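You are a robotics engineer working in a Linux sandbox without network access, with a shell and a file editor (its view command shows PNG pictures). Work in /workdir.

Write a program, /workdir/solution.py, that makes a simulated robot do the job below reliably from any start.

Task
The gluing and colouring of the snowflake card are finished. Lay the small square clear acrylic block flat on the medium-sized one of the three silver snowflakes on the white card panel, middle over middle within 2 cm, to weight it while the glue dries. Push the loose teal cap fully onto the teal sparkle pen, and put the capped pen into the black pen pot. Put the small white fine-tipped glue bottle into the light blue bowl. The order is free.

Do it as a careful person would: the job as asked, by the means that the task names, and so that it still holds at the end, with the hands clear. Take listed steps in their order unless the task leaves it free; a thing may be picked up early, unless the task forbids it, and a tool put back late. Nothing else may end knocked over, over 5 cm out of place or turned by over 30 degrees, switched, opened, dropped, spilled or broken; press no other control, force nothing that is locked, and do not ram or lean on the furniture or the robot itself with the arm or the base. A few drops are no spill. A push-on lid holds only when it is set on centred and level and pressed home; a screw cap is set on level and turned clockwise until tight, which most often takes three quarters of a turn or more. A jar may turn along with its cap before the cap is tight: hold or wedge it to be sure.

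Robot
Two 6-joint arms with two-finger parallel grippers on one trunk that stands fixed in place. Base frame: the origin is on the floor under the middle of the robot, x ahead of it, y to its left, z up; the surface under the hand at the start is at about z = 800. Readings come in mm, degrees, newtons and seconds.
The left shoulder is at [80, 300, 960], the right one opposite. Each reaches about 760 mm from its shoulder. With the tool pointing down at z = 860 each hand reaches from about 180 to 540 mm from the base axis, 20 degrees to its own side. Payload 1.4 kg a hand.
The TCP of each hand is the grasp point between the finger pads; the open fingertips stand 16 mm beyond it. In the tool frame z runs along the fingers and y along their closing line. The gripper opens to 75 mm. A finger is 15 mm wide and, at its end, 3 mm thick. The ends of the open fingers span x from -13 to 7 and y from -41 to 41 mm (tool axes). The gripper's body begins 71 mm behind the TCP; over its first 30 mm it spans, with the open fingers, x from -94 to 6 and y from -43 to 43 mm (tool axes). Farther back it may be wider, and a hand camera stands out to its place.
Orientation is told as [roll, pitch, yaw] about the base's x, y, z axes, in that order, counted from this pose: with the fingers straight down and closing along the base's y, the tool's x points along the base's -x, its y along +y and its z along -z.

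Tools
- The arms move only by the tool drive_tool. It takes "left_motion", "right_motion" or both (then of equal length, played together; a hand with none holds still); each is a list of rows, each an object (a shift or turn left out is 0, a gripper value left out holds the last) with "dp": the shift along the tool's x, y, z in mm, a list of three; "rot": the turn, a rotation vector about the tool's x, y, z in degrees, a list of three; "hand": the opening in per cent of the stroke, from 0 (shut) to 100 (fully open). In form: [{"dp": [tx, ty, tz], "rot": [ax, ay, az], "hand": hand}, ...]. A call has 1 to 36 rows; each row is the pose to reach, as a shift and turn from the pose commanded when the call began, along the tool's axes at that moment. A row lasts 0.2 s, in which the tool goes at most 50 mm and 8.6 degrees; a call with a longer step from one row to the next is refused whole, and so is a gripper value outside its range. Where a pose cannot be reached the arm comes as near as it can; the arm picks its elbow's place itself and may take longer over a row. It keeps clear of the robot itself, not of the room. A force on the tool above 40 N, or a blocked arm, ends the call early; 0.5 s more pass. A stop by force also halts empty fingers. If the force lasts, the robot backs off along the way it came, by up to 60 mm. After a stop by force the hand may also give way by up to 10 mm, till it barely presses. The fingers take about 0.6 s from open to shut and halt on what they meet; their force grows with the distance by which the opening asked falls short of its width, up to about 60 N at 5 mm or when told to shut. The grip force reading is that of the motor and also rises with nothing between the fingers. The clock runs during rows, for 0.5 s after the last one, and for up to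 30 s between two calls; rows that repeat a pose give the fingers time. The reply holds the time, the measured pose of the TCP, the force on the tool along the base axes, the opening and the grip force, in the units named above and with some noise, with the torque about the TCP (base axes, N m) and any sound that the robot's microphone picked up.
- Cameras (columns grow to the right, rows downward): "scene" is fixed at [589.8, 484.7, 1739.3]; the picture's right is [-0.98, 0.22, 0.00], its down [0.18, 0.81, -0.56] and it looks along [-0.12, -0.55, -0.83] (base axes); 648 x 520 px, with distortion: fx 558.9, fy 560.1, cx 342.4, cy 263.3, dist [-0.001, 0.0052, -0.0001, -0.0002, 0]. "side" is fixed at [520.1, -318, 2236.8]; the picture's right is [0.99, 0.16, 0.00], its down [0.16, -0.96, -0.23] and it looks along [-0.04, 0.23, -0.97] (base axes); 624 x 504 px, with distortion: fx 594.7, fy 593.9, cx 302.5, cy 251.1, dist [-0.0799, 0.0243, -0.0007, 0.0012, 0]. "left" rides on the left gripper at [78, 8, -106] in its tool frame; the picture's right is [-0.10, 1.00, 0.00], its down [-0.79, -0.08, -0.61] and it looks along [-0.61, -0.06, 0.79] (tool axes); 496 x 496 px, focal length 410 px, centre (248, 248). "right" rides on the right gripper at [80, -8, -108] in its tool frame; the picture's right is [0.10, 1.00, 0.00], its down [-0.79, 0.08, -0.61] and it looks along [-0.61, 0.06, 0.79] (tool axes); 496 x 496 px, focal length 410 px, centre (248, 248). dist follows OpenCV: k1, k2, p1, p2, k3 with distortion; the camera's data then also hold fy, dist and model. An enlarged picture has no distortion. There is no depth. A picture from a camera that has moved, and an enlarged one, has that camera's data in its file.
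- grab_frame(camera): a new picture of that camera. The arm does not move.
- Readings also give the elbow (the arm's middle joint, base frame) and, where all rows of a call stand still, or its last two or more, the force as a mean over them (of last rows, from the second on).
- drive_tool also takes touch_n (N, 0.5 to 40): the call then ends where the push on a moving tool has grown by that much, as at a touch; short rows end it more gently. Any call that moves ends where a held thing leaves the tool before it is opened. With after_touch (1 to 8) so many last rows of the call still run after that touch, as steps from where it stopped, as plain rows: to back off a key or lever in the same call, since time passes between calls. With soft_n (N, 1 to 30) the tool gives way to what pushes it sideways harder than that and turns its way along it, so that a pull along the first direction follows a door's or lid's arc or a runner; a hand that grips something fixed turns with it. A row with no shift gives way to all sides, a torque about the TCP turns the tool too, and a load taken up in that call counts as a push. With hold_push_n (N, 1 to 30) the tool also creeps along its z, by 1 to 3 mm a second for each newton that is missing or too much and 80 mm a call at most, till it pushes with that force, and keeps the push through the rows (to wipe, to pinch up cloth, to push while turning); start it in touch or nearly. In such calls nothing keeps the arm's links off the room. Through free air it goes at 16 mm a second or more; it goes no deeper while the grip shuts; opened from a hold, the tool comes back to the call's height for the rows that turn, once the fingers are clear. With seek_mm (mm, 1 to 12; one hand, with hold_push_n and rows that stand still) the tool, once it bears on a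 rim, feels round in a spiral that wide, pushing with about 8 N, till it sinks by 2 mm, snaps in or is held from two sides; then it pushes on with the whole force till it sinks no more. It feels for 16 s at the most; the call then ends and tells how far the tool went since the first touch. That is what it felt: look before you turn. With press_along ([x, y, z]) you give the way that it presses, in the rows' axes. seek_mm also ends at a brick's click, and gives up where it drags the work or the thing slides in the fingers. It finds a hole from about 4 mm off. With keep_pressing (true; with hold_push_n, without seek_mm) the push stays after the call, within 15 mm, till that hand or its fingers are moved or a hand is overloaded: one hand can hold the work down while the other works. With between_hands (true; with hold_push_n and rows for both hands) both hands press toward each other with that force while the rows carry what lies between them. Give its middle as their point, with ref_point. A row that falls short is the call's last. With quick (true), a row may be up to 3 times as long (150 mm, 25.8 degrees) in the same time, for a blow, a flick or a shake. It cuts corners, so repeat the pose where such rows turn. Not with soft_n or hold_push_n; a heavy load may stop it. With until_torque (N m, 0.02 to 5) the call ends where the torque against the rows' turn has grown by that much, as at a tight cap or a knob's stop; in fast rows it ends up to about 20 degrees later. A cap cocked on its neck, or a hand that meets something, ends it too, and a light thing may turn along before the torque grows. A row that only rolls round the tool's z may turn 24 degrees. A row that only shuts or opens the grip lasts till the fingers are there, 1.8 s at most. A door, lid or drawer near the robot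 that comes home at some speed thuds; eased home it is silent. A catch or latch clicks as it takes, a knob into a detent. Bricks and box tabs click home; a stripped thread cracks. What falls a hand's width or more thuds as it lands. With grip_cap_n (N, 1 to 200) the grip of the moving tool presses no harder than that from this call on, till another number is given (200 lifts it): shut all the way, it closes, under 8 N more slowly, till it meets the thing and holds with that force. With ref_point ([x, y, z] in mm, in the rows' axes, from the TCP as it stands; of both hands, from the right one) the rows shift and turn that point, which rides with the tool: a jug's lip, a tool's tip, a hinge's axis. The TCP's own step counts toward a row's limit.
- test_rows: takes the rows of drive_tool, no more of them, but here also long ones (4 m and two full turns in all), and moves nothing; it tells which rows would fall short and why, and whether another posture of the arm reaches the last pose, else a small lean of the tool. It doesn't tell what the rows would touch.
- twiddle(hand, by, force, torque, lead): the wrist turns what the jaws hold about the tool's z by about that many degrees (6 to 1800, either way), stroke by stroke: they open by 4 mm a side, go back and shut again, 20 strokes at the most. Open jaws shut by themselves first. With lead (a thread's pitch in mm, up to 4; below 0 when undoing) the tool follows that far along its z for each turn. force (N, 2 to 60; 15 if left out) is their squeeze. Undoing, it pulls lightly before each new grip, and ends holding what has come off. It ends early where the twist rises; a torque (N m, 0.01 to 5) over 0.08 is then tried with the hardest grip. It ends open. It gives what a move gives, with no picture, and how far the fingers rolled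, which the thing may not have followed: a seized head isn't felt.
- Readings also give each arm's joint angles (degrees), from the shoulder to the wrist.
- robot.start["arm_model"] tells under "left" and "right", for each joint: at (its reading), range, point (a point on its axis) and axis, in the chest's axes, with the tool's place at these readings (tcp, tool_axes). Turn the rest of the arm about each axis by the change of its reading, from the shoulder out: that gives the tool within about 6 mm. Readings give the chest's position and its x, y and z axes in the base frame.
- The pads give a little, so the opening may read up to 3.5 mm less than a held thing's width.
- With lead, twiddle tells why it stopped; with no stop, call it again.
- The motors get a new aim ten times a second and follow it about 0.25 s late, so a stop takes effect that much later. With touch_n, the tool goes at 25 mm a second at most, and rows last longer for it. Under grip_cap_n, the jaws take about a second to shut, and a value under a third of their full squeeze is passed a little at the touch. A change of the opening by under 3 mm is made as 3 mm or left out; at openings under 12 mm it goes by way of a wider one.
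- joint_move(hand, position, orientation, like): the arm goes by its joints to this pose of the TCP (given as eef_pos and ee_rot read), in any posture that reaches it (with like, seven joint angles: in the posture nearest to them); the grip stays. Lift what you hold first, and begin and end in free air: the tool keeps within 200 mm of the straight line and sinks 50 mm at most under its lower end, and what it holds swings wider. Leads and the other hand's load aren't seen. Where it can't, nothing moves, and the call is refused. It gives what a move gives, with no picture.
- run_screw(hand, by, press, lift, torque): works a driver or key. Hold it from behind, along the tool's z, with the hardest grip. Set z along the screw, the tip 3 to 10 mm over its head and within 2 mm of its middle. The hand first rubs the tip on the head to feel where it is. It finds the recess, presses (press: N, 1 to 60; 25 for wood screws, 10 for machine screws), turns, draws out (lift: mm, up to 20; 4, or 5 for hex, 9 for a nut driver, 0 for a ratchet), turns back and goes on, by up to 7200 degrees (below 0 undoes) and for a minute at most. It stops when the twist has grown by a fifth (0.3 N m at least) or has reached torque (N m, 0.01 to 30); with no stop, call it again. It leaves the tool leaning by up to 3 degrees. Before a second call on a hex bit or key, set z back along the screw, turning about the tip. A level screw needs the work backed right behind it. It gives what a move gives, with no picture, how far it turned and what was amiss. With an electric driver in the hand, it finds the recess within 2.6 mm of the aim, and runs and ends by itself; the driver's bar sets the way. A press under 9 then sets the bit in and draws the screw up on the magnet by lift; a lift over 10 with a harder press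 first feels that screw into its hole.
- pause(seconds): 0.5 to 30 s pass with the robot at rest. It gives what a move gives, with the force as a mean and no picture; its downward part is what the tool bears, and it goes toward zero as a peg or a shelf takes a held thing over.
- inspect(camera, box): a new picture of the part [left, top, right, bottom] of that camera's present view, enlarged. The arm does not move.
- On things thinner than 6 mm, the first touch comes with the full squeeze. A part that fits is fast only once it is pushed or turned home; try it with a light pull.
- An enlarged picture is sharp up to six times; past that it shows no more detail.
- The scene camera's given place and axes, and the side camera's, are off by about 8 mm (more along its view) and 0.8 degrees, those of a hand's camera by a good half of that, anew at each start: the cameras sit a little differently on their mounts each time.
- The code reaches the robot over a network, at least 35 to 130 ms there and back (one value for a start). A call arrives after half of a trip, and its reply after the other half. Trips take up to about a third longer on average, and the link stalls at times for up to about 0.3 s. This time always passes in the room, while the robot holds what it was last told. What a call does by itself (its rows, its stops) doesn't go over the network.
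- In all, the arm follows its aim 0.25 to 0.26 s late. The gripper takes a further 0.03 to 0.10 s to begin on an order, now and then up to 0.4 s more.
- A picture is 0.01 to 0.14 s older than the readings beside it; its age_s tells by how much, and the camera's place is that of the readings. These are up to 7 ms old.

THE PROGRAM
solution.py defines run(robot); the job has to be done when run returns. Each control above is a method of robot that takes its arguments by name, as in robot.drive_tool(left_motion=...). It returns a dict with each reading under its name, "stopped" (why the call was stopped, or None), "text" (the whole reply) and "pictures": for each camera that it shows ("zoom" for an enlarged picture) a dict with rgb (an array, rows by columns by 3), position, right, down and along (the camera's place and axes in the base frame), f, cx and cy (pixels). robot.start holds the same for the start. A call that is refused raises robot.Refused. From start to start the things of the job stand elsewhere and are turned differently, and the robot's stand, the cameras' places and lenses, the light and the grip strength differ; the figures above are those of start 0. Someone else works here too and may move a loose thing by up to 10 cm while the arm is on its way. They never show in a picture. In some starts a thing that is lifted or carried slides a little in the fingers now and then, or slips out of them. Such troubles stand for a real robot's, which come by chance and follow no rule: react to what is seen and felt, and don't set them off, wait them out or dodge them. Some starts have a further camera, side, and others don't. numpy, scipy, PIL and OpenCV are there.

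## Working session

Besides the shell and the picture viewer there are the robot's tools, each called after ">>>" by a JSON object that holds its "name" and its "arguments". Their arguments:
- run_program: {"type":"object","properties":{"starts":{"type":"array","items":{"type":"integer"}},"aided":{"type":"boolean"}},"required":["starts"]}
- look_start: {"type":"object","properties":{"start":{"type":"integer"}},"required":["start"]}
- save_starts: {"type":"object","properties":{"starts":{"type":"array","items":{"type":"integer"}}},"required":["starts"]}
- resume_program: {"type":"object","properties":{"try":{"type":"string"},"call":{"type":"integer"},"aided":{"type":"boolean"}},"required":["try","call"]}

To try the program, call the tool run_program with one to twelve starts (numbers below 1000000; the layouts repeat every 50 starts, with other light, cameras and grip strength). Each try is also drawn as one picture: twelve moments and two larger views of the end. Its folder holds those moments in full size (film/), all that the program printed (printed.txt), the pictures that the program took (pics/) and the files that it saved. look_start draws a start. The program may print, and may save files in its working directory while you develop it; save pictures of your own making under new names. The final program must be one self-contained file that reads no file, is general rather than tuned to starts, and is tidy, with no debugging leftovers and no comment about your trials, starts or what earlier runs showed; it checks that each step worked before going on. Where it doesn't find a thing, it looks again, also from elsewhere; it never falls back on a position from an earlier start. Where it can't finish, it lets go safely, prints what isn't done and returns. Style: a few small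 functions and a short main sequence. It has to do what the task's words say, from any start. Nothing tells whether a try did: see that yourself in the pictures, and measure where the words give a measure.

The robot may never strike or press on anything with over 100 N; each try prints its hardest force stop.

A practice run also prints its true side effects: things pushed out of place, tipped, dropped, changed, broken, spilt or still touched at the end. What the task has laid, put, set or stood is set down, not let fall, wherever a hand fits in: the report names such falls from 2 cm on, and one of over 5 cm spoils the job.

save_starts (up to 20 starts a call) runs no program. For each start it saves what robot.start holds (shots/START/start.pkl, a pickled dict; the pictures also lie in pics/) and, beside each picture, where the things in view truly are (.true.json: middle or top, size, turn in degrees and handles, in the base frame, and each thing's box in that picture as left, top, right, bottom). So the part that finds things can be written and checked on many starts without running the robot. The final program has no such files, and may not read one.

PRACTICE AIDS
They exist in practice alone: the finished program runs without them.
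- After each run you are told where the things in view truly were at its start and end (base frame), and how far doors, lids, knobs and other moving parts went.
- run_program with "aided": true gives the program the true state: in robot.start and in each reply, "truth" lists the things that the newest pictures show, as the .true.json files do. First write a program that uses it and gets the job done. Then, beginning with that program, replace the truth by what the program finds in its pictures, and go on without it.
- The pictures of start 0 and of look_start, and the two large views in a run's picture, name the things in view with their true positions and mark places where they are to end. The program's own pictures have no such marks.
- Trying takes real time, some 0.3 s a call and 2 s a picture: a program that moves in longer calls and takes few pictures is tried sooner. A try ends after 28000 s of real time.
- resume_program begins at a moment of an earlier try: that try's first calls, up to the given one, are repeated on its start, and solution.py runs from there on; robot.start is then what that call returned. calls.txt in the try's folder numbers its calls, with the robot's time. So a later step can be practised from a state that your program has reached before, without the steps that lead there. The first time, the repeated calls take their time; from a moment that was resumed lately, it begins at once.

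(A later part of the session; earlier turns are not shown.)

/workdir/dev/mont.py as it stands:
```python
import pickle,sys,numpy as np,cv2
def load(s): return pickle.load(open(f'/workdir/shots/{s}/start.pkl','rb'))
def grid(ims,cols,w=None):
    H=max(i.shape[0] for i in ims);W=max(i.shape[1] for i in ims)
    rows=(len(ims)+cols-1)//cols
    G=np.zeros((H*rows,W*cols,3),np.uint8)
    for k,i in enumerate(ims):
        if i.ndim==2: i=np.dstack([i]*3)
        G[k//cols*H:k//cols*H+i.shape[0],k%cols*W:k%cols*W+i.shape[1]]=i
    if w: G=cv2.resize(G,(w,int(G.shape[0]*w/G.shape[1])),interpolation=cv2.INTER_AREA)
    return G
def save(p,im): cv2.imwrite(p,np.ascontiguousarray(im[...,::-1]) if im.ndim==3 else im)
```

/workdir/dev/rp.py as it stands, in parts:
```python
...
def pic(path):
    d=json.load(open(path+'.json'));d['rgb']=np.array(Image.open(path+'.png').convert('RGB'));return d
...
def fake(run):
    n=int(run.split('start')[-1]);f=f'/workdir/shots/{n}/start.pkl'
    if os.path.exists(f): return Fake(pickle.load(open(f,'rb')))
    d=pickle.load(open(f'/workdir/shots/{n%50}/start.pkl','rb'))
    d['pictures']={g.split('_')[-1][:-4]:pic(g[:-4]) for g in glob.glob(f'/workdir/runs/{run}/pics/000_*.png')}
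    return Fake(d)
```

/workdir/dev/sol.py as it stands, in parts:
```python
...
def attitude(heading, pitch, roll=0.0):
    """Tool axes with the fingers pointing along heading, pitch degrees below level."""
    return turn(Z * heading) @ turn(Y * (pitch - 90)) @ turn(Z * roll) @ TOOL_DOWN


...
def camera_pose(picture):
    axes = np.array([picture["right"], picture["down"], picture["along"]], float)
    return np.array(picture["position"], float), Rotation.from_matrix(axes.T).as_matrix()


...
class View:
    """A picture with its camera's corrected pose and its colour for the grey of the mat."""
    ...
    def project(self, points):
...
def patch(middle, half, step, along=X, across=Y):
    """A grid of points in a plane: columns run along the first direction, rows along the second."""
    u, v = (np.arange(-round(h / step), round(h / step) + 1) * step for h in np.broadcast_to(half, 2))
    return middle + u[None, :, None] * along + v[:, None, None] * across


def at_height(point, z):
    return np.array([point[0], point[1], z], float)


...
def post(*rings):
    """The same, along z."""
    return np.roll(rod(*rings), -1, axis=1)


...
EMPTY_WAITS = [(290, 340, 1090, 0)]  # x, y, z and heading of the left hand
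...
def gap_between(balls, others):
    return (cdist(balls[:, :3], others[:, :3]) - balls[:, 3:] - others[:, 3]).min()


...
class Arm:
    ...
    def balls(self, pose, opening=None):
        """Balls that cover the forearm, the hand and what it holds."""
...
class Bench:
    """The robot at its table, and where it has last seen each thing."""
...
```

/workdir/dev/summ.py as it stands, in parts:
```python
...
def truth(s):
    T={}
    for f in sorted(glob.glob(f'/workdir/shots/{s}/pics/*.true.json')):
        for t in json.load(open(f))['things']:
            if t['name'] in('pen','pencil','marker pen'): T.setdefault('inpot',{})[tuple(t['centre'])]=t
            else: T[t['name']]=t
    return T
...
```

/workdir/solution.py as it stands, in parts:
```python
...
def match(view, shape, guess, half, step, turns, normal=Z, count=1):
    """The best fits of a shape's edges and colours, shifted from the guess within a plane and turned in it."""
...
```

View /workdir/v/k50.png

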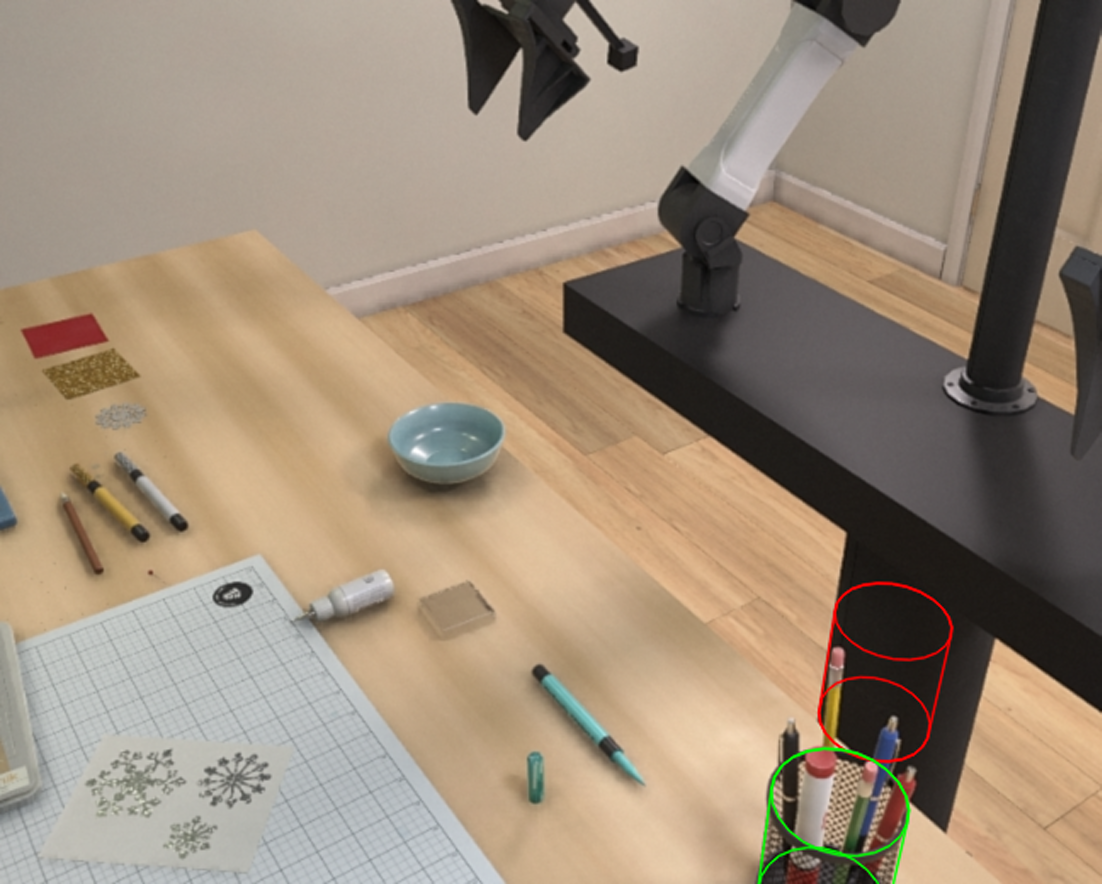

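```bash
cd /workdir; for r in runs/04[5-9]* runs/05* runs/060*; do echo -n "$(basename $r|cut -c1-3,10-): "; grep -h "teal s" $r/log.txt 2>/dev/null | tr -s ' ' | sed 's/ teal scene /s/;s/ teal side /d/' | tr '\n' ' '; echo -n "| "; done 2>/dev/null | fold -w 4000; echo; sed -n 1,200p dev/devlog.py | head -90; sed -n 120,200p dev/m_g.py
```

```text
04556: s6 d6 s381 | 04557: s0 d4 s366 | 04558:  ~held teal sparkle pen right off in tool by [ 5.5 2.6 -7.3] scene 247.7 s0 d0 s248 | 04559: s0 d3 s439 | 04560: s4 d85 s309 | 04561: s3 d287 s358 | 04562: s0 d0 s191 | 04563: s5 d659 s245 | 04564:  ~held teal sparkle pen left off in tool by [-2.5 0.2 8.8] left 300.6  ~held teal sparkle pen left off in tool by [-0.8 0.4 -0.5] left 366.7 s0 d0 s206 | 04565: s2 d5 s310 | 04566: s2 d0 s326 | 04567:  ~held teal sparkle pen right off in tool by [-2.3 4.8 7.1] scene 253.8  ~held teal sparkle pen right off in tool by [ 1.8 -2. 3.5] right 292.7 s0 d6 s572 | 04664: s1 d0 s172 | 04668: s1 d0 s373 | 04669: s0 d0 s444 | 04670: s0 d4 s419 | 04671: s2 d360 s347 | 04672:  ~held teal sparkle pen left off in tool by [ 5.9 1.4 -6. ] scene 342.7 s0 d12  ~held teal sparkle pen left off in tool by [-0.2 1.2 0.3] scene 356.6 s252 | 04673: s1 d101 s458 | 04674: s1 d248 s412 | 04675:  ~held teal sparkle pen left off in tool by [ 7.1 -1.5 -5.8] scene 387.1 s1 d7 s462 | 04676: s1 d71 s400 | 04677: s2 d6  ~held teal sparkle pen left off in tool by [-0.7 -4.5 -7.3] left 399.7 s354 | 04678: s0 d3 s357 | 047122: s1 d8 s244 | 04779: s0 d7 s534 | 04780: s0 d0 s434 | 04781:  ~held teal sparkle pen right off in tool by [ 4.3 2.7 -7.2] scene 237.6  ~held teal sparkle pen right off in tool by [ 0.7 -1.5 -0.5] right 277.6 s0 d5 s496 | 04782: s2 d6 s454 | 04783: s6 d15 s447 | 04784: s7 d0 s216 | 04785: s6 d448 s327 |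 04786: s12 d10 s314 | 04787: s0 d0 s184 | 04788: s0 d2 s434 | 04789: s0 d0 s160 | 050101: s1 d2 s303 | 050105: s1 d852 s240 | 050112: s13 d17 s322 | 050118: s0 d0 s394 | 050127:  ~held teal sparkle pen left off in tool by [ 4.5 -5.4 -4.2] scene 385.9 s8 d2 s339 | 050130: s0 d1 s388 | 05033: s0 d10 s117 | 05034: s0 d1  ~held teal sparkle pen left off in tool by [ 0.2 -2.1 -11.9] scene 474.6 s194 | 05077: s3 d7 s368 | 05083: s5 d15 s422 | 05084: s7 d0 s735 | 05089: s0 d0 s109 | 051105: s1 d762 s256 | 051116: s0 d5 s413 | 051127: s10 d4  ~held teal sparkle pen left off in tool by [ 0.9 -4.8 -7.3] left 390.8 s346 | 051129: s0 d334 s492 | 051133: s3 d1 s442 | 051134: s0 d1 s104 | 051137:  ~held teal sparkle pen left off in tool by [ 4.8 -0.5 -7.4] scene 340.7 s1 d11 s472 | 05134:  ~held teal sparkle pen right off in tool by [ 1.4 2.4 -7.9] scene 322.4 s0 d0 s195 | 05177: s2 d5  ~held teal sparkle pen left off in tool by [-0.6 -4.8 -7.3] left 396.7 s368 | 05179: s0 d9 s522 | 05184: s7 d0 s299 | 05187: s1 d0  ~held teal sparkle pen left off in tool by [ 3. -0.7 -8.2] left 339.0  ~held teal sparkle pen left off in tool by [ 0.8 4.3 -1.9] left 343.4 s121 | 052129: | 053129: | 054129: | 055129: | 056129: | 057100: s0 d703 s476 | 057101: s1 d3 s350 | 057102: s67 d2 s358 | 057103: s1 d809 s245 | 057104: s0 d0 s397 | 057105: s1 d781 s237 | 057106: s3 d0 s479 | 057129: s0 d250 s421 | 057133: s4 d0 s449 | 05734: s0 d0 s84 | 05779: s0 d6 s533 | 05787: s0 d0 s128 | 058107: s0 d3 s278 | 058108: s4 d1 s323 | 058109: s0 d2 s384 | 058110: s16 d2 s275 | 058111: s1 d3 s465 | 058113: s0 d3 s447 | 058114: s1 d3 s352 | 058115: s4 d3 s140 | 058117: s0 d629 s415 | 058118: s0 d0 s428 | 058119: s0 d0  ~held teal sparkle pen left off in tool by [ 3.8 1.3 -7.2] left 353.4 s447 | 058129: s0 d313 s473 |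 059111:  ~held teal sparkle pen right off in tool by [ 6.8 2.8 -5. ] scene 312.6 s1 d4 s469 | 059119: s0 d1 s459 | 059120:  ~held teal sparkle pen left off in tool by [ 5.3 -0.9 -6. ] scene 318.2 s1 d8 s397 | 059121: s2 d0 s277 | 059123: s2 d2 s391 | 059124: s0 d3 s229 | 059125: s0 d11 s224 | 059161: s3 d0 s428 | 060126: s12 d0 s310 | 060128: s0 d4  ~held teal sparkle pen left off in tool by [ 7.1 -1.7 -3.4] left 352.8 s398 | 060131: s1 d5 s280 | 060132: s0 d0 s431 | 060135: s0 d0 s394 | 060136: s0 d70 s0 d0 s0 d0 s0 d0 s0 d0 s0 d0 | 060138: s35 d7 s281 | 060139: s0 d0 s222 | 060150: s0 d595 s267 | 060152: s0 d1 s402 | 060153: s2 d6 s411 | 060154: s0 d445 s0 d221 s0 d220 s0 d221 s0 d219 s0 d220 | 

import pickle, time, traceback
np.set_printoptions(precision=1,suppress=True,linewidth=200)
_F=open('log.txt','w')
def LOG(*a): _F.write(' '.join(map(str,a))+'\n');_F.flush()
TRUTH={}
def note_truth(r):
    for t in r.get('truth') or []:
        if t['name'] not in ('pen','pencil'): TRUTH[t['name']]=t
def dumpview(v): return (v.picture,v.pose,v.grey)
def trace(bench):
    G=globals()
    def brief(v):
        if isinstance(v,Sighting): return f'{v.shape.name}@{v.pose[0]}/{bearing(v.pose[1][:,0]):.0f}:{v.score:.2f}'
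        if isinstance(v,tuple) and len(v)==2 and isinstance(v[1],Grasp): v=v[1]
        if isinstance(v,Grasp): return f'{v.arm.name} h{v.heading} p{v.pitch} a{v.along}'
        if isinstance(v,(Arm,FixedCamera)): return v.name
        return ''
    def wrap(n):
        f=G[n]
        def g(*a,**k):
            t=time.process_time();r=f(*a,**k)
            if n!='best_grasp' or a[1].score>0: LOG(f"{bench.left.readings['time']:.0f}s",n,*[b for b in map(brief,a) if b],'->',brief(r),f'cpu{time.process_time()-t:.1f}')
            return r
        G[n]=g
    for n in ('inspect','best_grasp','lift'): wrap(n)
    gr=Arm.grip
    def grip(s,o,f=200):
        gr(s,o,f)
        if o==0: LOG('  grip',s.name,s.opening(),s.readings[s.name+'_gripper_force'],s.pose()[0],s.readings[s.name+'_force'])
    Arm.grip=grip
    cl=Arm.call
    def call(s,rows,**o):
        cl(s,rows,**o);t=s.readings['text']
        extra=[l for l in t.split('\n') if not l.startswith(('time','left_','right_','chest','truth')) and 'joints allow' not in l and 'stops so far' not in l]
        if any(extra): LOG('  TEXT',s.name,' '.join(extra)[:300])
    Arm.call=call

SNAPS={}
def axis_of(t):
    y,k=np.radians(t['yaw']),np.radians(t['tilt']);return np.array([np.sin(k)*np.cos(y),np.sin(k)*np.sin(y),np.cos(k)])
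def SNAP(bench,tag,pts=None):
    rb=bench.left.robot;d={'views':{},'arms':{}};TRUTH.clear()
    held=[a.holding() for a in bench.arms if a.held]
    if pts is None: pts=np.vstack([placed(a.holding(),a.held.shape.points()) for a in bench.arms if a.held])
    for a in bench.arms:
        r=rb.grab_frame(camera=a.name);note_truth(r);d['views'][a.name]=dumpview(a.view(r['pictures'][a.name]))
        d['arms'][a.name]=(a.pose(),a.held and (a.held.shape.name,a.held.pose),a.opening(),a.readings[a.name+'_force'])
    d['views']['scene']=dumpview(look(bench.cameras[0],np.vstack([pts+15,pts-15])));note_truth(rb.grab_frame(camera='scene'))
    d['truth']={k:v for k,v in TRUTH.items() if 'teal' in k};SNAPS[tag]=d;pickle.dump(SNAPS,open('snaps.pkl','wb'))
    for a in bench.arms:
        if a.held:
            t=TRUTH.get('teal pen cap' if a.held.shape.name=='cap' else 'teal sparkle pen');H=a.holding()
            LOG(tag,a.name,a.held.shape.name,'open',a.opening(),'F',a.readings[a.name+'_force'],'est',H[0],round(bearing(H[1][:,0]),1),'true',t and (t['centre'],t['yaw'],t['tilt']),
                'in tool',t and placed(inverse(a.pose()),np.array(t['centre'],float)),'vs',a.held.pose[0])
def report(bench,robot):
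    note_truth(robot.grab_frame(camera='scene'))
    M={'pen':'teal sparkle pen','cap':'teal pen cap','pen pot':'pen pot','glue bottle':'fine-tip glue bottle','block':'small acrylic block','bowl':'blue sorting bowl'}
    for n,s in bench.seen.items():
        if M.get(n) in TRUTH: LOG(' ',n,round(s.score,2),(s.pose[0]-TRUTH[M[n]]['centre'])[:2],round(bearing(s.pose[1][:,0])))
class Proxy:
    def __init__(s,robot,start): s._r=robot;s.start=start
    def __getattr__(s,n): return getattr(s._r,n)
def resume(robot,rundir):
    n=int(rundir.split("start")[-1]);st=pickle.load(open(f"/workdir/runs/{rundir}/state.pkl","rb"))
    bench=Bench(Proxy(robot,pickle.load(open(f'/workdir/shots/{n}/start.pkl','rb'))));bench.left.readings.update(robot.pause(seconds=0.5))
    for a,e,g in zip(bench.arms,st['errors'],st['grey']): a.errors,a.grey=e,g
    for c,(e,g) in zip(bench.cameras,st['cams']): c.error,c.grey=e,g
    bench.flake=st['flake'];bench.mat=bench.flake+MAT_MIDDLE;return bench,st
def true_gap(bench):
    TRUTH.clear();note_truth(bench.left.robot.grab_frame(camera='scene'));p,c=TRUTH.get('teal sparkle pen'),TRUTH.get('teal pen cap')
    return p and c and (round(float(np.linalg.norm(np.subtract(p['centre'],c['centre'])))-56.5,1),p['centre'],p['yaw'],p['tilt'],c['yaw'],c['tilt'])

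_CAP=[]
def CAPLOG(bench,gap,aside):
    l,r=bench.arms;_CAP.append(f'{gap:.0f}/{np.linalg.norm(aside):.1f}')
    if gap<4 or len(_CAP)>=45: LOG('  creep',*_CAP,'ang',np.degrees(r.holding()[1].T@l.holding()[1][:,0])[1:]);_CAP.clear()
def HOLDLOG(arm,shape,pose,scores):
    d=difference(arm.holding(),pose);d[3]=0
    if max(scores)<0.25 or abs(d).max()>4: LOG(f'   hold {arm.name} {shape.name}',np.round(scores,2).tolist(),d)
def POTLOG(bench,h):
    TRUTH.clear();note_truth(bench.left.robot.grab_frame(camera='scene'));p,c,pot=TRUTH.get('teal sparkle pen'),TRUTH.get('teal pen cap'),TRUTH.get('pen pot')
    H=bench.left.holding();e=placed(H,X*-70)-at_height(bench.seen['pen pot'].pose[0],803)
    if p and c and pot: a,b=np.array(p['centre']),np.array(c['centre']);LOG('  pot',h,'est butt',e,'true butt',a+(a-b)*70/56.5-at_height(pot['centre'],803),'mid',a-at_height(pot['centre'],803))
    b=TRUTH.get('small acrylic block');keep('blockhold',[now,arm.as_gripped],arm.holding(),arm.pose(),arm.held.pose)
    LOG('CHECK slid',r,round(float(sc),2),b and (arm.pose()[1].T@(np.array(b['centre'])-arm.holding()[0]),b['tilt']));return r
```

```bash
cd /workdir; cat runs/060_start154/log.txt | cut -c1-220 | sed -n 1,90p
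```

```text
  TEXT left left hand out of reach, approached as far as the arm can: row 3 (row 3: joint 4 at its end (1 is at the shoulder); short by 23.0 mm and 0.0 degrees)
13s inspect side pen pot@[414. 235. 898.]/0:0.60 -> pen pot@[414.5 234.5 898. ]/0:0.60 cpu0.0
148s inspect scene pen pot@[414.5 234.5 898. ]/0:0.60 ->  cpu0.1
148s inspect side pen pot@[414.5 234.5 898. ]/0:0.60 -> pen pot@[398.  240.5 898. ]/0:0.60 cpu0.1
148s inspect scene bowl@[ 411.1 -266.4  841. ]/0:0.56 -> bowl@[ 413.6 -269.9  841. ]/0:0.66 cpu0.1
148s inspect side pen@[447.1  49.6 805.5]/90:0.54 -> pen@[447.1  49.6 805.5]/90:0.73 cpu0.4
148s inspect scene glue bottle@[ 521.1 -169.4  812. ]/-0:0.55 -> glue bottle@[ 521.1 -169.9  812. ]/-0:0.53 cpu0.2
148s inspect scene glue bottle@[ 521.1 -169.4  812. ]/-0:0.53 -> glue bottle@[ 521.1 -169.9  812. ]/-0:0.53 cpu0.3
148s inspect scene block@[ 582.8 -243.9  809. ]/90:0.22 -> block@[ 583.1 -243.3  809. ]/-180:0.24 cpu0.1
148s inspect scene block@[607.1 292.6 805. ]/-3:0.18 ->  cpu0.1
148s inspect scene block@[322.6 242.2 805. ]/-1:0.14 ->  cpu0.1
148s inspect side block@[459.2 -67.1 805. ]/54:0.61 -> block@[460.5 -66.2 805. ]/53:0.71 cpu0.1
148s inspect side block@[459.1 -66.7 805. ]/54:0.61 -> block@[460.4 -65.8 805. ]/53:0.68 cpu0.1
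148s inspect side cap@[512.1  80.6 820. ]/0:0.32 -> cap@[512.1  80.1 820. ]/0:0.40 cpu0.0
== get_ready 148s [-14. -31. 109.  62.  81. -11.] [-16. -31. 108.  62.  78. -11.]
  pen pot 0.6 [ 2.  -0.5] 0
  bowl 0.66 [0.6 0.1] 0
  pen 0.73 [2.1 0.6] 90
  glue bottle 0.53 [-3.9  0.1] 0
  block 0.71 [1.5 0.8] 53
  cap 0.4 [2.1 0.1] 0
  fixed ('scene', array([-10.1,   4.9,  -4.1,  -0.3,   0.8,   0.3])) ('side', array([-5.1,  0.1, 11.6,  0.2,  0.5,  0.1]))
CHECK glue scene False 0.01 bowl 0.66
CHECK glue side False 0.0 bowl 0.66
148s inspect scene bowl@[ 413.6 -269.9  841. ]/0:0.66 -> bowl@[ 413.6 -269.9  841. ]/0:0.66 cpu0.1
148s inspect scene glue bottle@[ 521.1 -169.9  812. ]/-0:0.53 -> glue bottle@[ 521.1 -169.9  812. ]/-1:0.54 cpu0.2
148s best_grasp glue bottle@[ 521.1 -169.9  812. ]/-1:0.54 -> right h0 p65 a0 cpu0.1
  confirm glue bottle 0.44 [-1.   0.5  0. ]
  grip right 23.6 13.1 [ 514.3 -169.4  818.9] [0.2, 1.2, 1.6]
190s lift glue bottle@[ 521.1 -169.9  812. ]/-1:0.54 right h0 p65 a0 -> right cpu0.3
  confirm bowl 0.36 [-3.  -3.5  0. ]
  confirm bowl 0.32 [-2.5 -3.   0. ]
CHECK glue right True 0.56 bowl 0.32
== put_glue_in_bowl 202s [-14. -31. 109.  62.  81. -11.] [ -9.   4. 125.  25.  55. -48.]
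207s inspect scene bowl@[ 413.6 -269.9  841. ]/0:0.66 -> bowl@[ 413.6 -269.9  841. ]/0:0.52 cpu0.1
CHECK glue scene True 0.27 bowl 0.52
207s inspect scene bowl@[ 413.6 -269.9  841. ]/0:0.52 -> bowl@[ 413.6 -269.9  841. ]/0:0.52 cpu0.1
CHECK glue side True 0.21 bowl 0.52
207s inspect scene pen@[447.1  49.6 805.5]/90:0.73 ->  cpu0.4
207s inspect side pen@[447.1  49.6 805.5]/90:0.73 -> pen@[447.1  49.6 805.5]/90:0.73 cpu0.4
207s best_grasp pen@[447.1  49.6 805.5]/90:0.73 -> left h180 p90 a-20 cpu0.1
  confirm pen 0.56 [-1.   2.5  0. ]
  grip left 10.6 26.5 [444.3  72.4 816.1] [1.0, -1.4, 1.8]
229s lift pen@[447.1  49.6 805.5]/90:0.73 left h180 p90 a-20 -> left cpu0.6
  grip right 10.6 52.3 [ 388.9  -33.2 1033.3] [-2.1, -2.6, -0.2]
== pass_pen 266s [-14. -31. 108.  62.  82. -10.] [15.  3. 73. 61. 99. 14.]
266s inspect scene cap@[512.1  80.1 820. ]/0:0.40 ->  cpu0.0
266s inspect side cap@[512.1  80.1 820. ]/0:0.40 -> cap@[512.1  80.1 820. ]/0:0.38 cpu0.0
266s best_grasp cap@[512.1  80.1 820. ]/0:0.38 -> left h-20 p61 a0 cpu0.2
  confirm cap 0.65 [-2.5  1.   0. ]
  grip left 12.2 29.6 [502.2  84.6 835.1] [0.1, 0.2, 0.0]
284s lift cap@[512.1  80.1 820. ]/0:0.38 left h-20 p61 a0 -> left cpu0.2
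  creep 18 70/3.1 69/2.5 67/2.3 63/1.1 59/1.8 55/3.0 52/4.0 50/0.7 46/2.1 41/1.4 38/0.6 34/0.4 29/1.3 24/1.1 21/1.0 16/1.1 11/0.5 7/0.1 ang [2.6 1.3]
  capfit 0.62/0.65:3 0.61/0.62:0 0.64/0.62:1 0.64/0.64:0 0.63:0 0.63:0 0.61:0 0.63:0 0.61:0 0.60:0 0.61:0 0.61:0 0.60:2
  push 10.0 ['stopped', 'text', 'time', 'chest position', 'chest axes', 'truth', 'pictures', 'arm_model', 'heard']
== cap_pen 341s [15. 38. 70. 69. 29. 80.] [-18. -33. 109.  62.  77. -10.]
348s inspect scene pen pot@[398.  240.5 898. ]/0:0.60 -> pen pot@[398. 242. 898.]/0:0.50 cpu0.1
  teal scene 0
  teal side 445
   hold pen [0.49, 0.3] [ 1.9 -2.7 -0.4  0.   1.3 -0.6]
   hold pen [0.43, 0.29] [0.8 0.3 1.5 0.  0.6 0.1]
  pot 5 est butt [ -3.2 -10.1 136.3] true butt [ -3.   -9.  136.6] mid [ -3.  -9. 206.]
  pot 13 est butt [-0.7 -4.4  8.5] true butt [-2.2 -1.8  9.6] mid [-1. -3. 79.]
  potmiss 1/2 2/-4 1/-1 1/0 0/-0 1/-0 1/1 2/0 1/1 1/-0 2/3 0/0
376s inspect scene pen pot@[398. 242. 898.]/0:0.50 -> pen pot@[398. 242. 898.]/0:0.10 cpu0.1
376s inspect side pen pot@[398. 242. 898.]/0:0.50 -> pen pot@[398.  240.5 898. ]/0:0.59 cpu0.0
  teal scene 0
  teal side 221
376s PRINT Setback: the pen is not seen in the pot.
380s inspect scene pen pot@[398.  240.5 898. ]/0:0.59 ->  cpu0.1
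380s inspect side pen pot@[398.  240.5 898. ]/0:0.59 -> pen pot@[398.  240.5 898. ]/0:0.60 cpu0.0
  teal scene 0
  teal side 220
436s PRINT Setback: the pen is not to be seen.
448s inspect scene pen pot@[398.  240.5 898. ]/0:0.60 ->  cpu0.1
448s inspect side pen pot@[398.  240.5 898. ]/0:0.60 -> pen pot@[398.  240.5 898. ]/0:0.59 cpu0.0
  teal scene 0
  teal side 221
505s PRINT Setback: the pen is not to be seen.
520s inspect scene pen pot@[398.  240.5 898. ]/0:0.59 ->  cpu0.1
520s inspect side pen pot@[398.  240.5 898. ]/0:0.59 -> pen pot@[398.  240.5 898. ]/0:0.60 cpu0.0
  teal scene 0
  teal side 219
579s PRINT Setback: the pen is not to be seen.
591s inspect scene pen pot@[398.  240.5 898. ]/0:0.60 ->  cpu0.1
591s inspect side pen pot@[398.  240.5 898. ]/0:0.60 -> pen pot@[398.  240.5 898. ]/0:0.59 cpu0.0
  teal scene 0
  teal side 220
651s PRINT Setback: the pen is not to be seen.
  flake [0. 0. 0.] 0.159
```

```bash
cd /workdir; cat dev/summ.py | head -40; cat dev/rp.py | head -40; ls runs/060_start154/pics | head -30; ls shots/3 shots/3/pics
```

```text
import json,pickle,glob,sys,os
def truth(s):
    T={}
    for f in sorted(glob.glob(f'/workdir/shots/{s}/pics/*.true.json')):
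        for t in json.load(open(f))['things']:
            if t['name'] in('pen','pencil','marker pen'): T.setdefault('inpot',{})[tuple(t['centre'])]=t
            else: T[t['name']]=t
    return T
if __name__=='__main__':
  names=set()
  for s in range(0,20):
    T=truth(s); d=pickle.load(open(f'/workdir/shots/{s}/start.pkl','rb'))
    names|=set(T)
    o=f'{s} {"S" if "side" in d["pictures"] else "-"} '
    for n,k in [('small acrylic block','blk'),('medium silver snowflake','fl'),('teal sparkle pen','pen'),('teal pen cap','cap'),('pen pot','pot'),('fine-tip glue bottle','glue'),('blue sorting bowl','bowl')]:
        t=T.get(n)
        o+=f" {k}:"+(f"{t['centre'][0]:.0f},{t['centre'][1]:.0f},{t['centre'][2]:.0f}/{t['yaw']:.0f}/{t['tilt']:.0f}" if t else 'None')
    print(o, len(T.get('inpot',[])))
  print(names)
import json,os,numpy as np
from PIL import Image
def pic(path):
    d=json.load(open(path+'.json'));d['rgb']=np.array(Image.open(path+'.png').convert('RGB'));return d
import glob,pickle
class Fake:
    def __init__(s,start): s.start=start
def fake(run):
    n=int(run.split('start')[-1]);f=f'/workdir/shots/{n}/start.pkl'
    if os.path.exists(f): return Fake(pickle.load(open(f,'rb')))
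    d=pickle.load(open(f'/workdir/shots/{n%50}/start.pkl','rb'))
    d['pictures']={g.split('_')[-1][:-4]:pic(g[:-4]) for g in glob.glob(f'/workdir/runs/{run}/pics/000_*.png')}
    return Fake(d)
000_left.json
000_left.png
000_right.json
000_right.png
000_scene.json
000_scene.png
000_side.json
000_side.png
006_scene.json
006_scene.png
007_zoom.json
007_zoom.png
008_zoom.json
008_zoom.png
009_zoom.json
009_zoom.png
010_zoom.json
010_zoom.png
011_zoom.json
011_zoom.png
012_zoom.json
012_zoom.png
013_zoom.json
013_zoom.png
014_zoom.json
014_zoom.png
015_zoom.json
015_zoom.png
016_zoom.json
016_zoom.png
shots/3:
pics
start.pkl

shots/3/pics:
000_left.json
000_left.png
000_left.true.json
000_right.json
000_right.png
000_right.true.json
000_scene.json
000_scene.png
000_scene.true.json
000_side.json
000_side.png
000_side.true.json
```

```bash
cd /workdir; cat > dev/t_sight.py <<'E'
from kept import *
import os,re
seen=set();rows=[]
for d in sorted(glob.glob('/workdir/runs/*_start*'))+sorted(glob.glob('/workdir/shots/*')):
    n=int(re.findall(r'\d+',d)[-1])
    f=d+'/pics/000_scene.json'
    if n in seen or not os.path.exists(f): continue
    if 'runs' in d and not os.path.exists(d+'/pics/000_left.json'): continue
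    seen.add(n)
    p=pic(f[:-5]);v=View(p,camera_pose(p),np.zeros(3));T=truth(n%50)
    sp=os.path.exists(d+'/pics/000_side.json') and pic(d+'/pics/000_side')
    rows.append((n,p,sp,T))
pickle.dump([(n,{k:v for k,v in p.items() if k!='rgb'}|{'size':p['rgb'].shape},sp and {k:v for k,v in sp.items() if k!='rgb'}|{'size':sp['rgb'].shape},T) for n,p,sp,T in rows],open('/tmp/cams.pkl','wb'))
b=Bench(fake('060_start154'))
def gap(arm,w,eye,c,width):
    x,y,z,h=w;pose=np.array([x,y*arm.side,z]),attitude(h*arm.side,48)
    return gap_between(arm.balls(pose),np.linspace([*c,width/2],[*eye,0],80))
print(len(rows),'side',sum(bool(r[2]) for r in rows))
for n,p,sp,T in sorted(rows,key=lambda r:r[0]):
    v=View(p,camera_pose(p),np.zeros(3));out=[]
    for name,w in (('pen pot',80),('teal pen cap',20),('teal sparkle pen',60),('small acrylic block',50),('fine-tip glue bottle',50),('blue sorting bowl',100)):
        if name not in T: continue
        c=np.array(T[name]['centre'],float)
        if name=='pen pot':
            px=v.project(post((0,40),(98,40),(150,40))+at_height(c,800));size=np.array(p['rgb'].shape[1::-1])
            m=min(px.min(),(size-px).min())
            if m<0: out.append(f'potcut {m:.0f}')
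            c=at_height(c,880)
        g=min(gap(a,EMPTY_WAITS[0],p['position'],c,w) for a in b.arms)
        if g<0: out.append(f'{name} {g:.0f}')
    if out: print(n,np.round(p['position']),'S' if sp else '-',out)
P=np.array([r[1]['position'] for r in rows]);print(P.min(0),P.max(0),P.mean(0))
E
timeout 500 python3 dev/t_sight.py
```

```text
125 side 125
3 [ 519.  733. 1518.] S ['potcut -0']
5 [ 746.  709. 1457.] S ['potcut -29']
13 [ 806.  597. 1505.] S ['potcut -33']
20 [ 797.  487. 1702.] S ['potcut -6']
28 [ 766.  564. 1702.] S ['potcut -12']
29 [ 737.  694. 1475.] S ['potcut -25']
36 [ 903.  619. 1429.] S ['potcut -40']
38 [ 728.  690. 1491.] S ['potcut -17']
53 [ 733.  695. 1510.] S ['potcut -2']
56 [ 719.  725. 1513.] S ['potcut -18']
57 [ 676.  802. 1463.] S ['potcut -8']
67 [ 730.  697. 1453.] S ['potcut -24']
70 [ 856.  647. 1529.] S ['potcut -36']
71 [ 750.  473. 1664.] S ['potcut -25']
75 [ 772.  649. 1560.] S ['potcut -13']
78 [ 875.  698. 1509.] S ['potcut -13']
79 [ 636.  739. 1451.] S ['potcut -19']
87 [ 811.  620. 1545.] S ['potcut -27']
100 [ 916.  588. 1487.] S ['potcut -10']
102 [ 700.  729. 1453.] S ['potcut -26']
105 [ 775.  512. 1653.] S ['potcut -11']
107 [ 749.  679. 1581.] S ['potcut -7']
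124 [  68.  480. 1658.] S ['pen pot -22', 'teal sparkle pen -5']
127 [ 508.  460. 1695.] S ['potcut -9']
129 [ 512.  736. 1484.] S ['potcut -2']
136 [ 859.  622. 1467.] S ['potcut -46']
154 [ -94.  678. 1871.] S ['pen pot -24', 'teal pen cap -3', 'teal sparkle pen -29', 'small acrylic block -7']
[ -93.9 -972.2 1424.2] [1071.8 1231.3 2061. ] [ 784.4  107.1 1642. ]
```

```bash
cd /workdir; cat > dev/t_edge.py <<'E'
from kept import *
R={}
for n in range(40):
    T=truth(n);f=np.array(T['medium silver snowflake']['centre'],float)
    for name in ('pen pot','teal pen cap','teal sparkle pen','small acrylic block','fine-tip glue bottle','blue sorting bowl'):
        if name in T: R.setdefault(name,[]).append(np.array(T[name]['centre'])-f)
    R.setdefault('flake',[]).append(f)
for k,v in R.items(): print(k,np.min(v,0),np.max(v,0))
ims=[]
for n in (0,1,2,3,4,5,11,36):
    T=truth(n);f=np.array(T['medium silver snowflake']['centre'],float)
    p=pic(f'/workdir/shots/{n}/pics/000_side');v=View(p,camera_pose(p),np.zeros(3))
    pts=patch(at_height(f,800)-[200,0,0],(300,500),2.0);px=(v.project(pts)-.5).astype(np.float32)
    im=cv2.remap(p['rgb'],px[...,0],px[...,1],cv2.INTER_LINEAR)
    for x in (-450,-400,-350): cv2.line(im,((x+500)//2,0),((x+500)//2,500),(255,0,0),1)
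    ims.append(im)
save('/workdir/v/k51.png',np.vstack([np.hstack(ims[:4]),np.hstack(ims[4:])]))
E
timeout 500 python3 dev/t_edge.py
```

```text
pen pot [-312.  220.   45.] [-172.  394.   45.]
teal pen cap [-167.  127.   16.] [-167.  127.   16.]
teal sparkle pen [-232.   96.    2.] [-232.   96.    2.]
small acrylic block [-277.  -70.    1.] [-143.   57.    1.]
fine-tip glue bottle [-152. -123.    8.] [-152. -123.    8.]
blue sorting bowl [-318. -385.   17.] [-151. -184.   17.]
flake [577. -47. 804.] [727. 103. 804.]
```

View /workdir/v/k51.png

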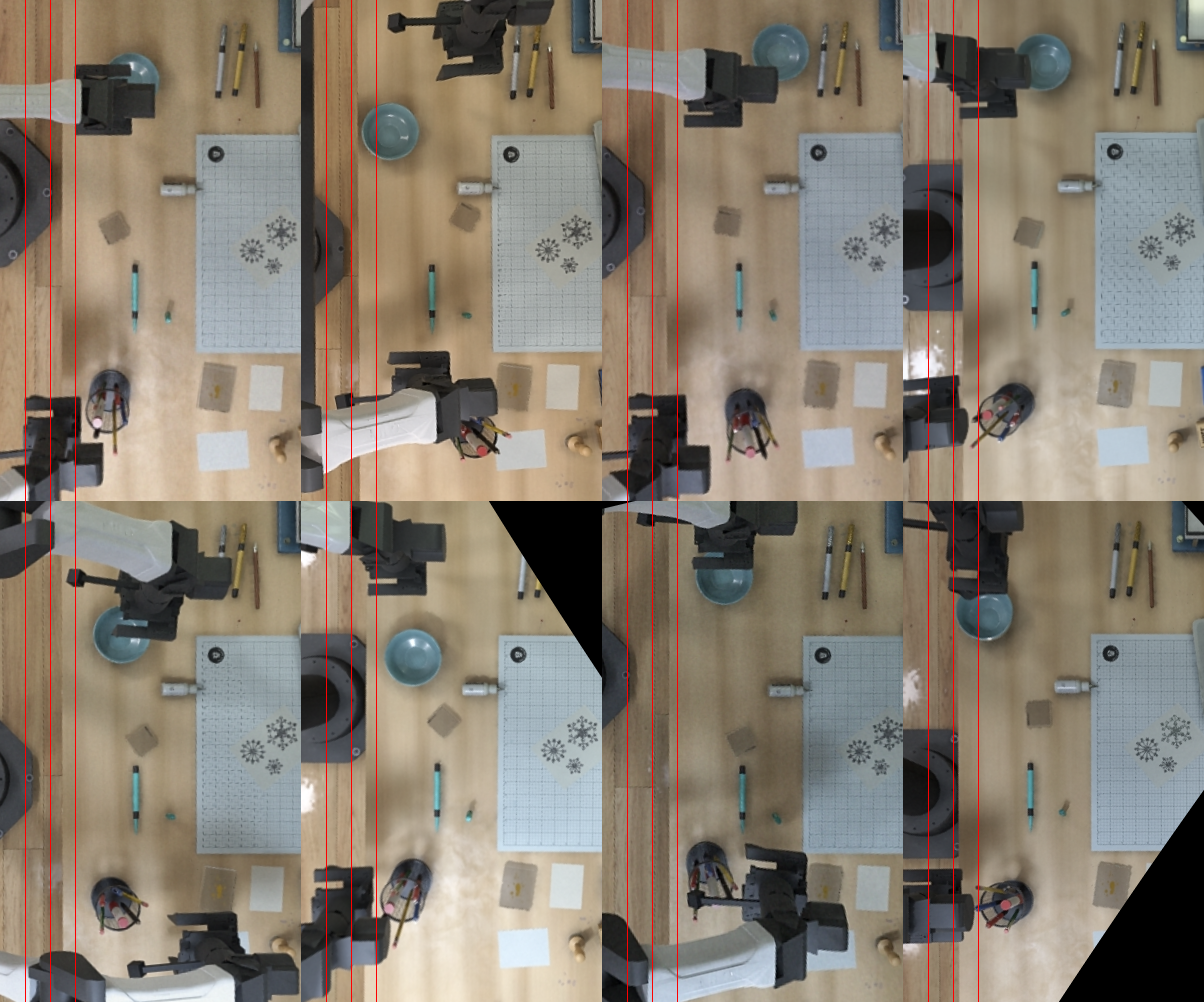

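```bash
cd /workdir; cat > dev/t_scores.py <<'E'
import glob,re,numpy as np,collections
from summ import truth
N={'pen':'teal sparkle pen','cap':'teal pen cap','pen pot':'pen pot','glue bottle':'fine-tip glue bottle','block':'small acrylic block','bowl':'blue sorting bowl'}
S=collections.defaultdict(dict);F=collections.defaultdict(dict)
for f in sorted(glob.glob('/workdir/runs/0[4-6]*/log.txt')):
    n=int(f.split('start')[-1].split('/')[0]);T=truth(n%50)
    for l in open(f):
        if l.startswith('== get_ready'): break
        m=re.match(r'\d+s inspect (\w+) ([a-z ]+)@.*-> [a-z ]+@\[([^\]]+)\]/[-\d]+:([\d.]+)',l)
        if m and N[m[2]] in T:
            p=np.array(m[3].split(),float);e=np.linalg.norm((p-T[N[m[2]]]['centre'])[:2])
            D=(S if e<28 else F)[m[1],m[2]];D[n]=max(D.get(n,0),float(m[4]))
for k,v in sorted(S.items()): print('true ',k,len(v),sorted((s,n) for n,s in v.items())[:9],np.median(list(v.values())))
for k,v in sorted(F.items()): print('false',k,len(v),sorted((s,n) for n,s in v.items())[::-1][:9])
E
cd dev; timeout 300 python3 t_scores.py; grep -l "def tweak" ../runs/*/solution.py | sed 's/.*runs.//;s/_start.*//' | sort -u | tr '\n' ' '; grep -h -A3 "def tweak" ../runs/*/solution.py | sort | uniq -c | sort -rn | head -20 | cut -c1-200
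```

```text
true  ('left', 'cap') 1 [(0.38, 32)] 0.38
true  ('right', 'cap') 1 [(0.65, 63)] 0.65
true  ('scene', 'block') 84 [(0.32, 119), (0.33, 134), (0.33, 135), (0.34, 32), (0.35, 88), (0.36, 100), (0.36, 132), (0.36, 153), (0.38, 80)] 0.5
true  ('scene', 'bowl') 86 [(0.55, 131), (0.58, 73), (0.59, 23), (0.59, 76), (0.6, 104), (0.61, 108), (0.62, 106), (0.62, 123), (0.63, 102)] 0.685
true  ('scene', 'cap') 76 [(0.38, 69), (0.38, 89), (0.38, 119), (0.39, 101), (0.39, 139), (0.43, 76), (0.43, 130), (0.44, 50), (0.44, 80)] 0.53
true  ('scene', 'glue bottle') 84 [(0.25, 82), (0.27, 33), (0.27, 65), (0.28, 62), (0.29, 138), (0.3, 14), (0.3, 50), (0.3, 115), (0.3, 120)] 0.42
true  ('scene', 'pen') 84 [(0.4, 110), (0.43, 134), (0.44, 88), (0.47, 81), (0.47, 102), (0.47, 153), (0.48, 111), (0.48, 112), (0.49, 62)] 0.55
true  ('scene', 'pen pot') 85 [(0.18, 124), (0.19, 136), (0.28, 70), (0.3, 78), (0.41, 105), (0.42, 102), (0.43, 87), (0.44, 58), (0.44, 79)] 0.57
true  ('side', 'block') 1 [(0.71, 154)] 0.71
true  ('side', 'cap') 5 [(0.38, 115), (0.39, 103), (0.4, 154), (0.45, 124), (0.46, 127)] 0.4
true  ('side', 'glue bottle') 3 [(0.51, 50), (0.52, 135), (0.6, 112)] 0.52
true  ('side', 'pen') 2 [(0.72, 124), (0.73, 154)] 0.725
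true  ('side', 'pen pot') 2 [(0.6, 154), (0.63, 124)] 0.615
false ('scene', 'block') 31 [(0.56, 108), (0.49, 129), (0.49, 34), (0.47, 50), (0.33, 122), (0.29, 69), (0.28, 64), (0.27, 119), (0.27, 115)]
false ('scene', 'cap') 4 [(0.55, 138), (0.51, 116), (0.47, 135), (0.45, 33)]
false ('scene', 'glue bottle') 2 [(0.22, 115), (0.21, 122)]
false ('scene', 'pen pot') 3 [(0.65, 137), (0.63, 117), (0.22, 136)]
032 033 034 035 059      32 def tweak(bench):
     31 --
     24     jobs,name,armname,calls=plan
     24     G=globals();n=which(bench.left.robot);plan=PLAN[n];LOG('PLAN',n,plan)
     24     """a mishap of my own making: the fingers open for a moment"""
      8     def check(b,laid):
      8     G=globals();cb=G['check_block'];n=[0]
      8         cb(b,laid);n[0]+=1
```

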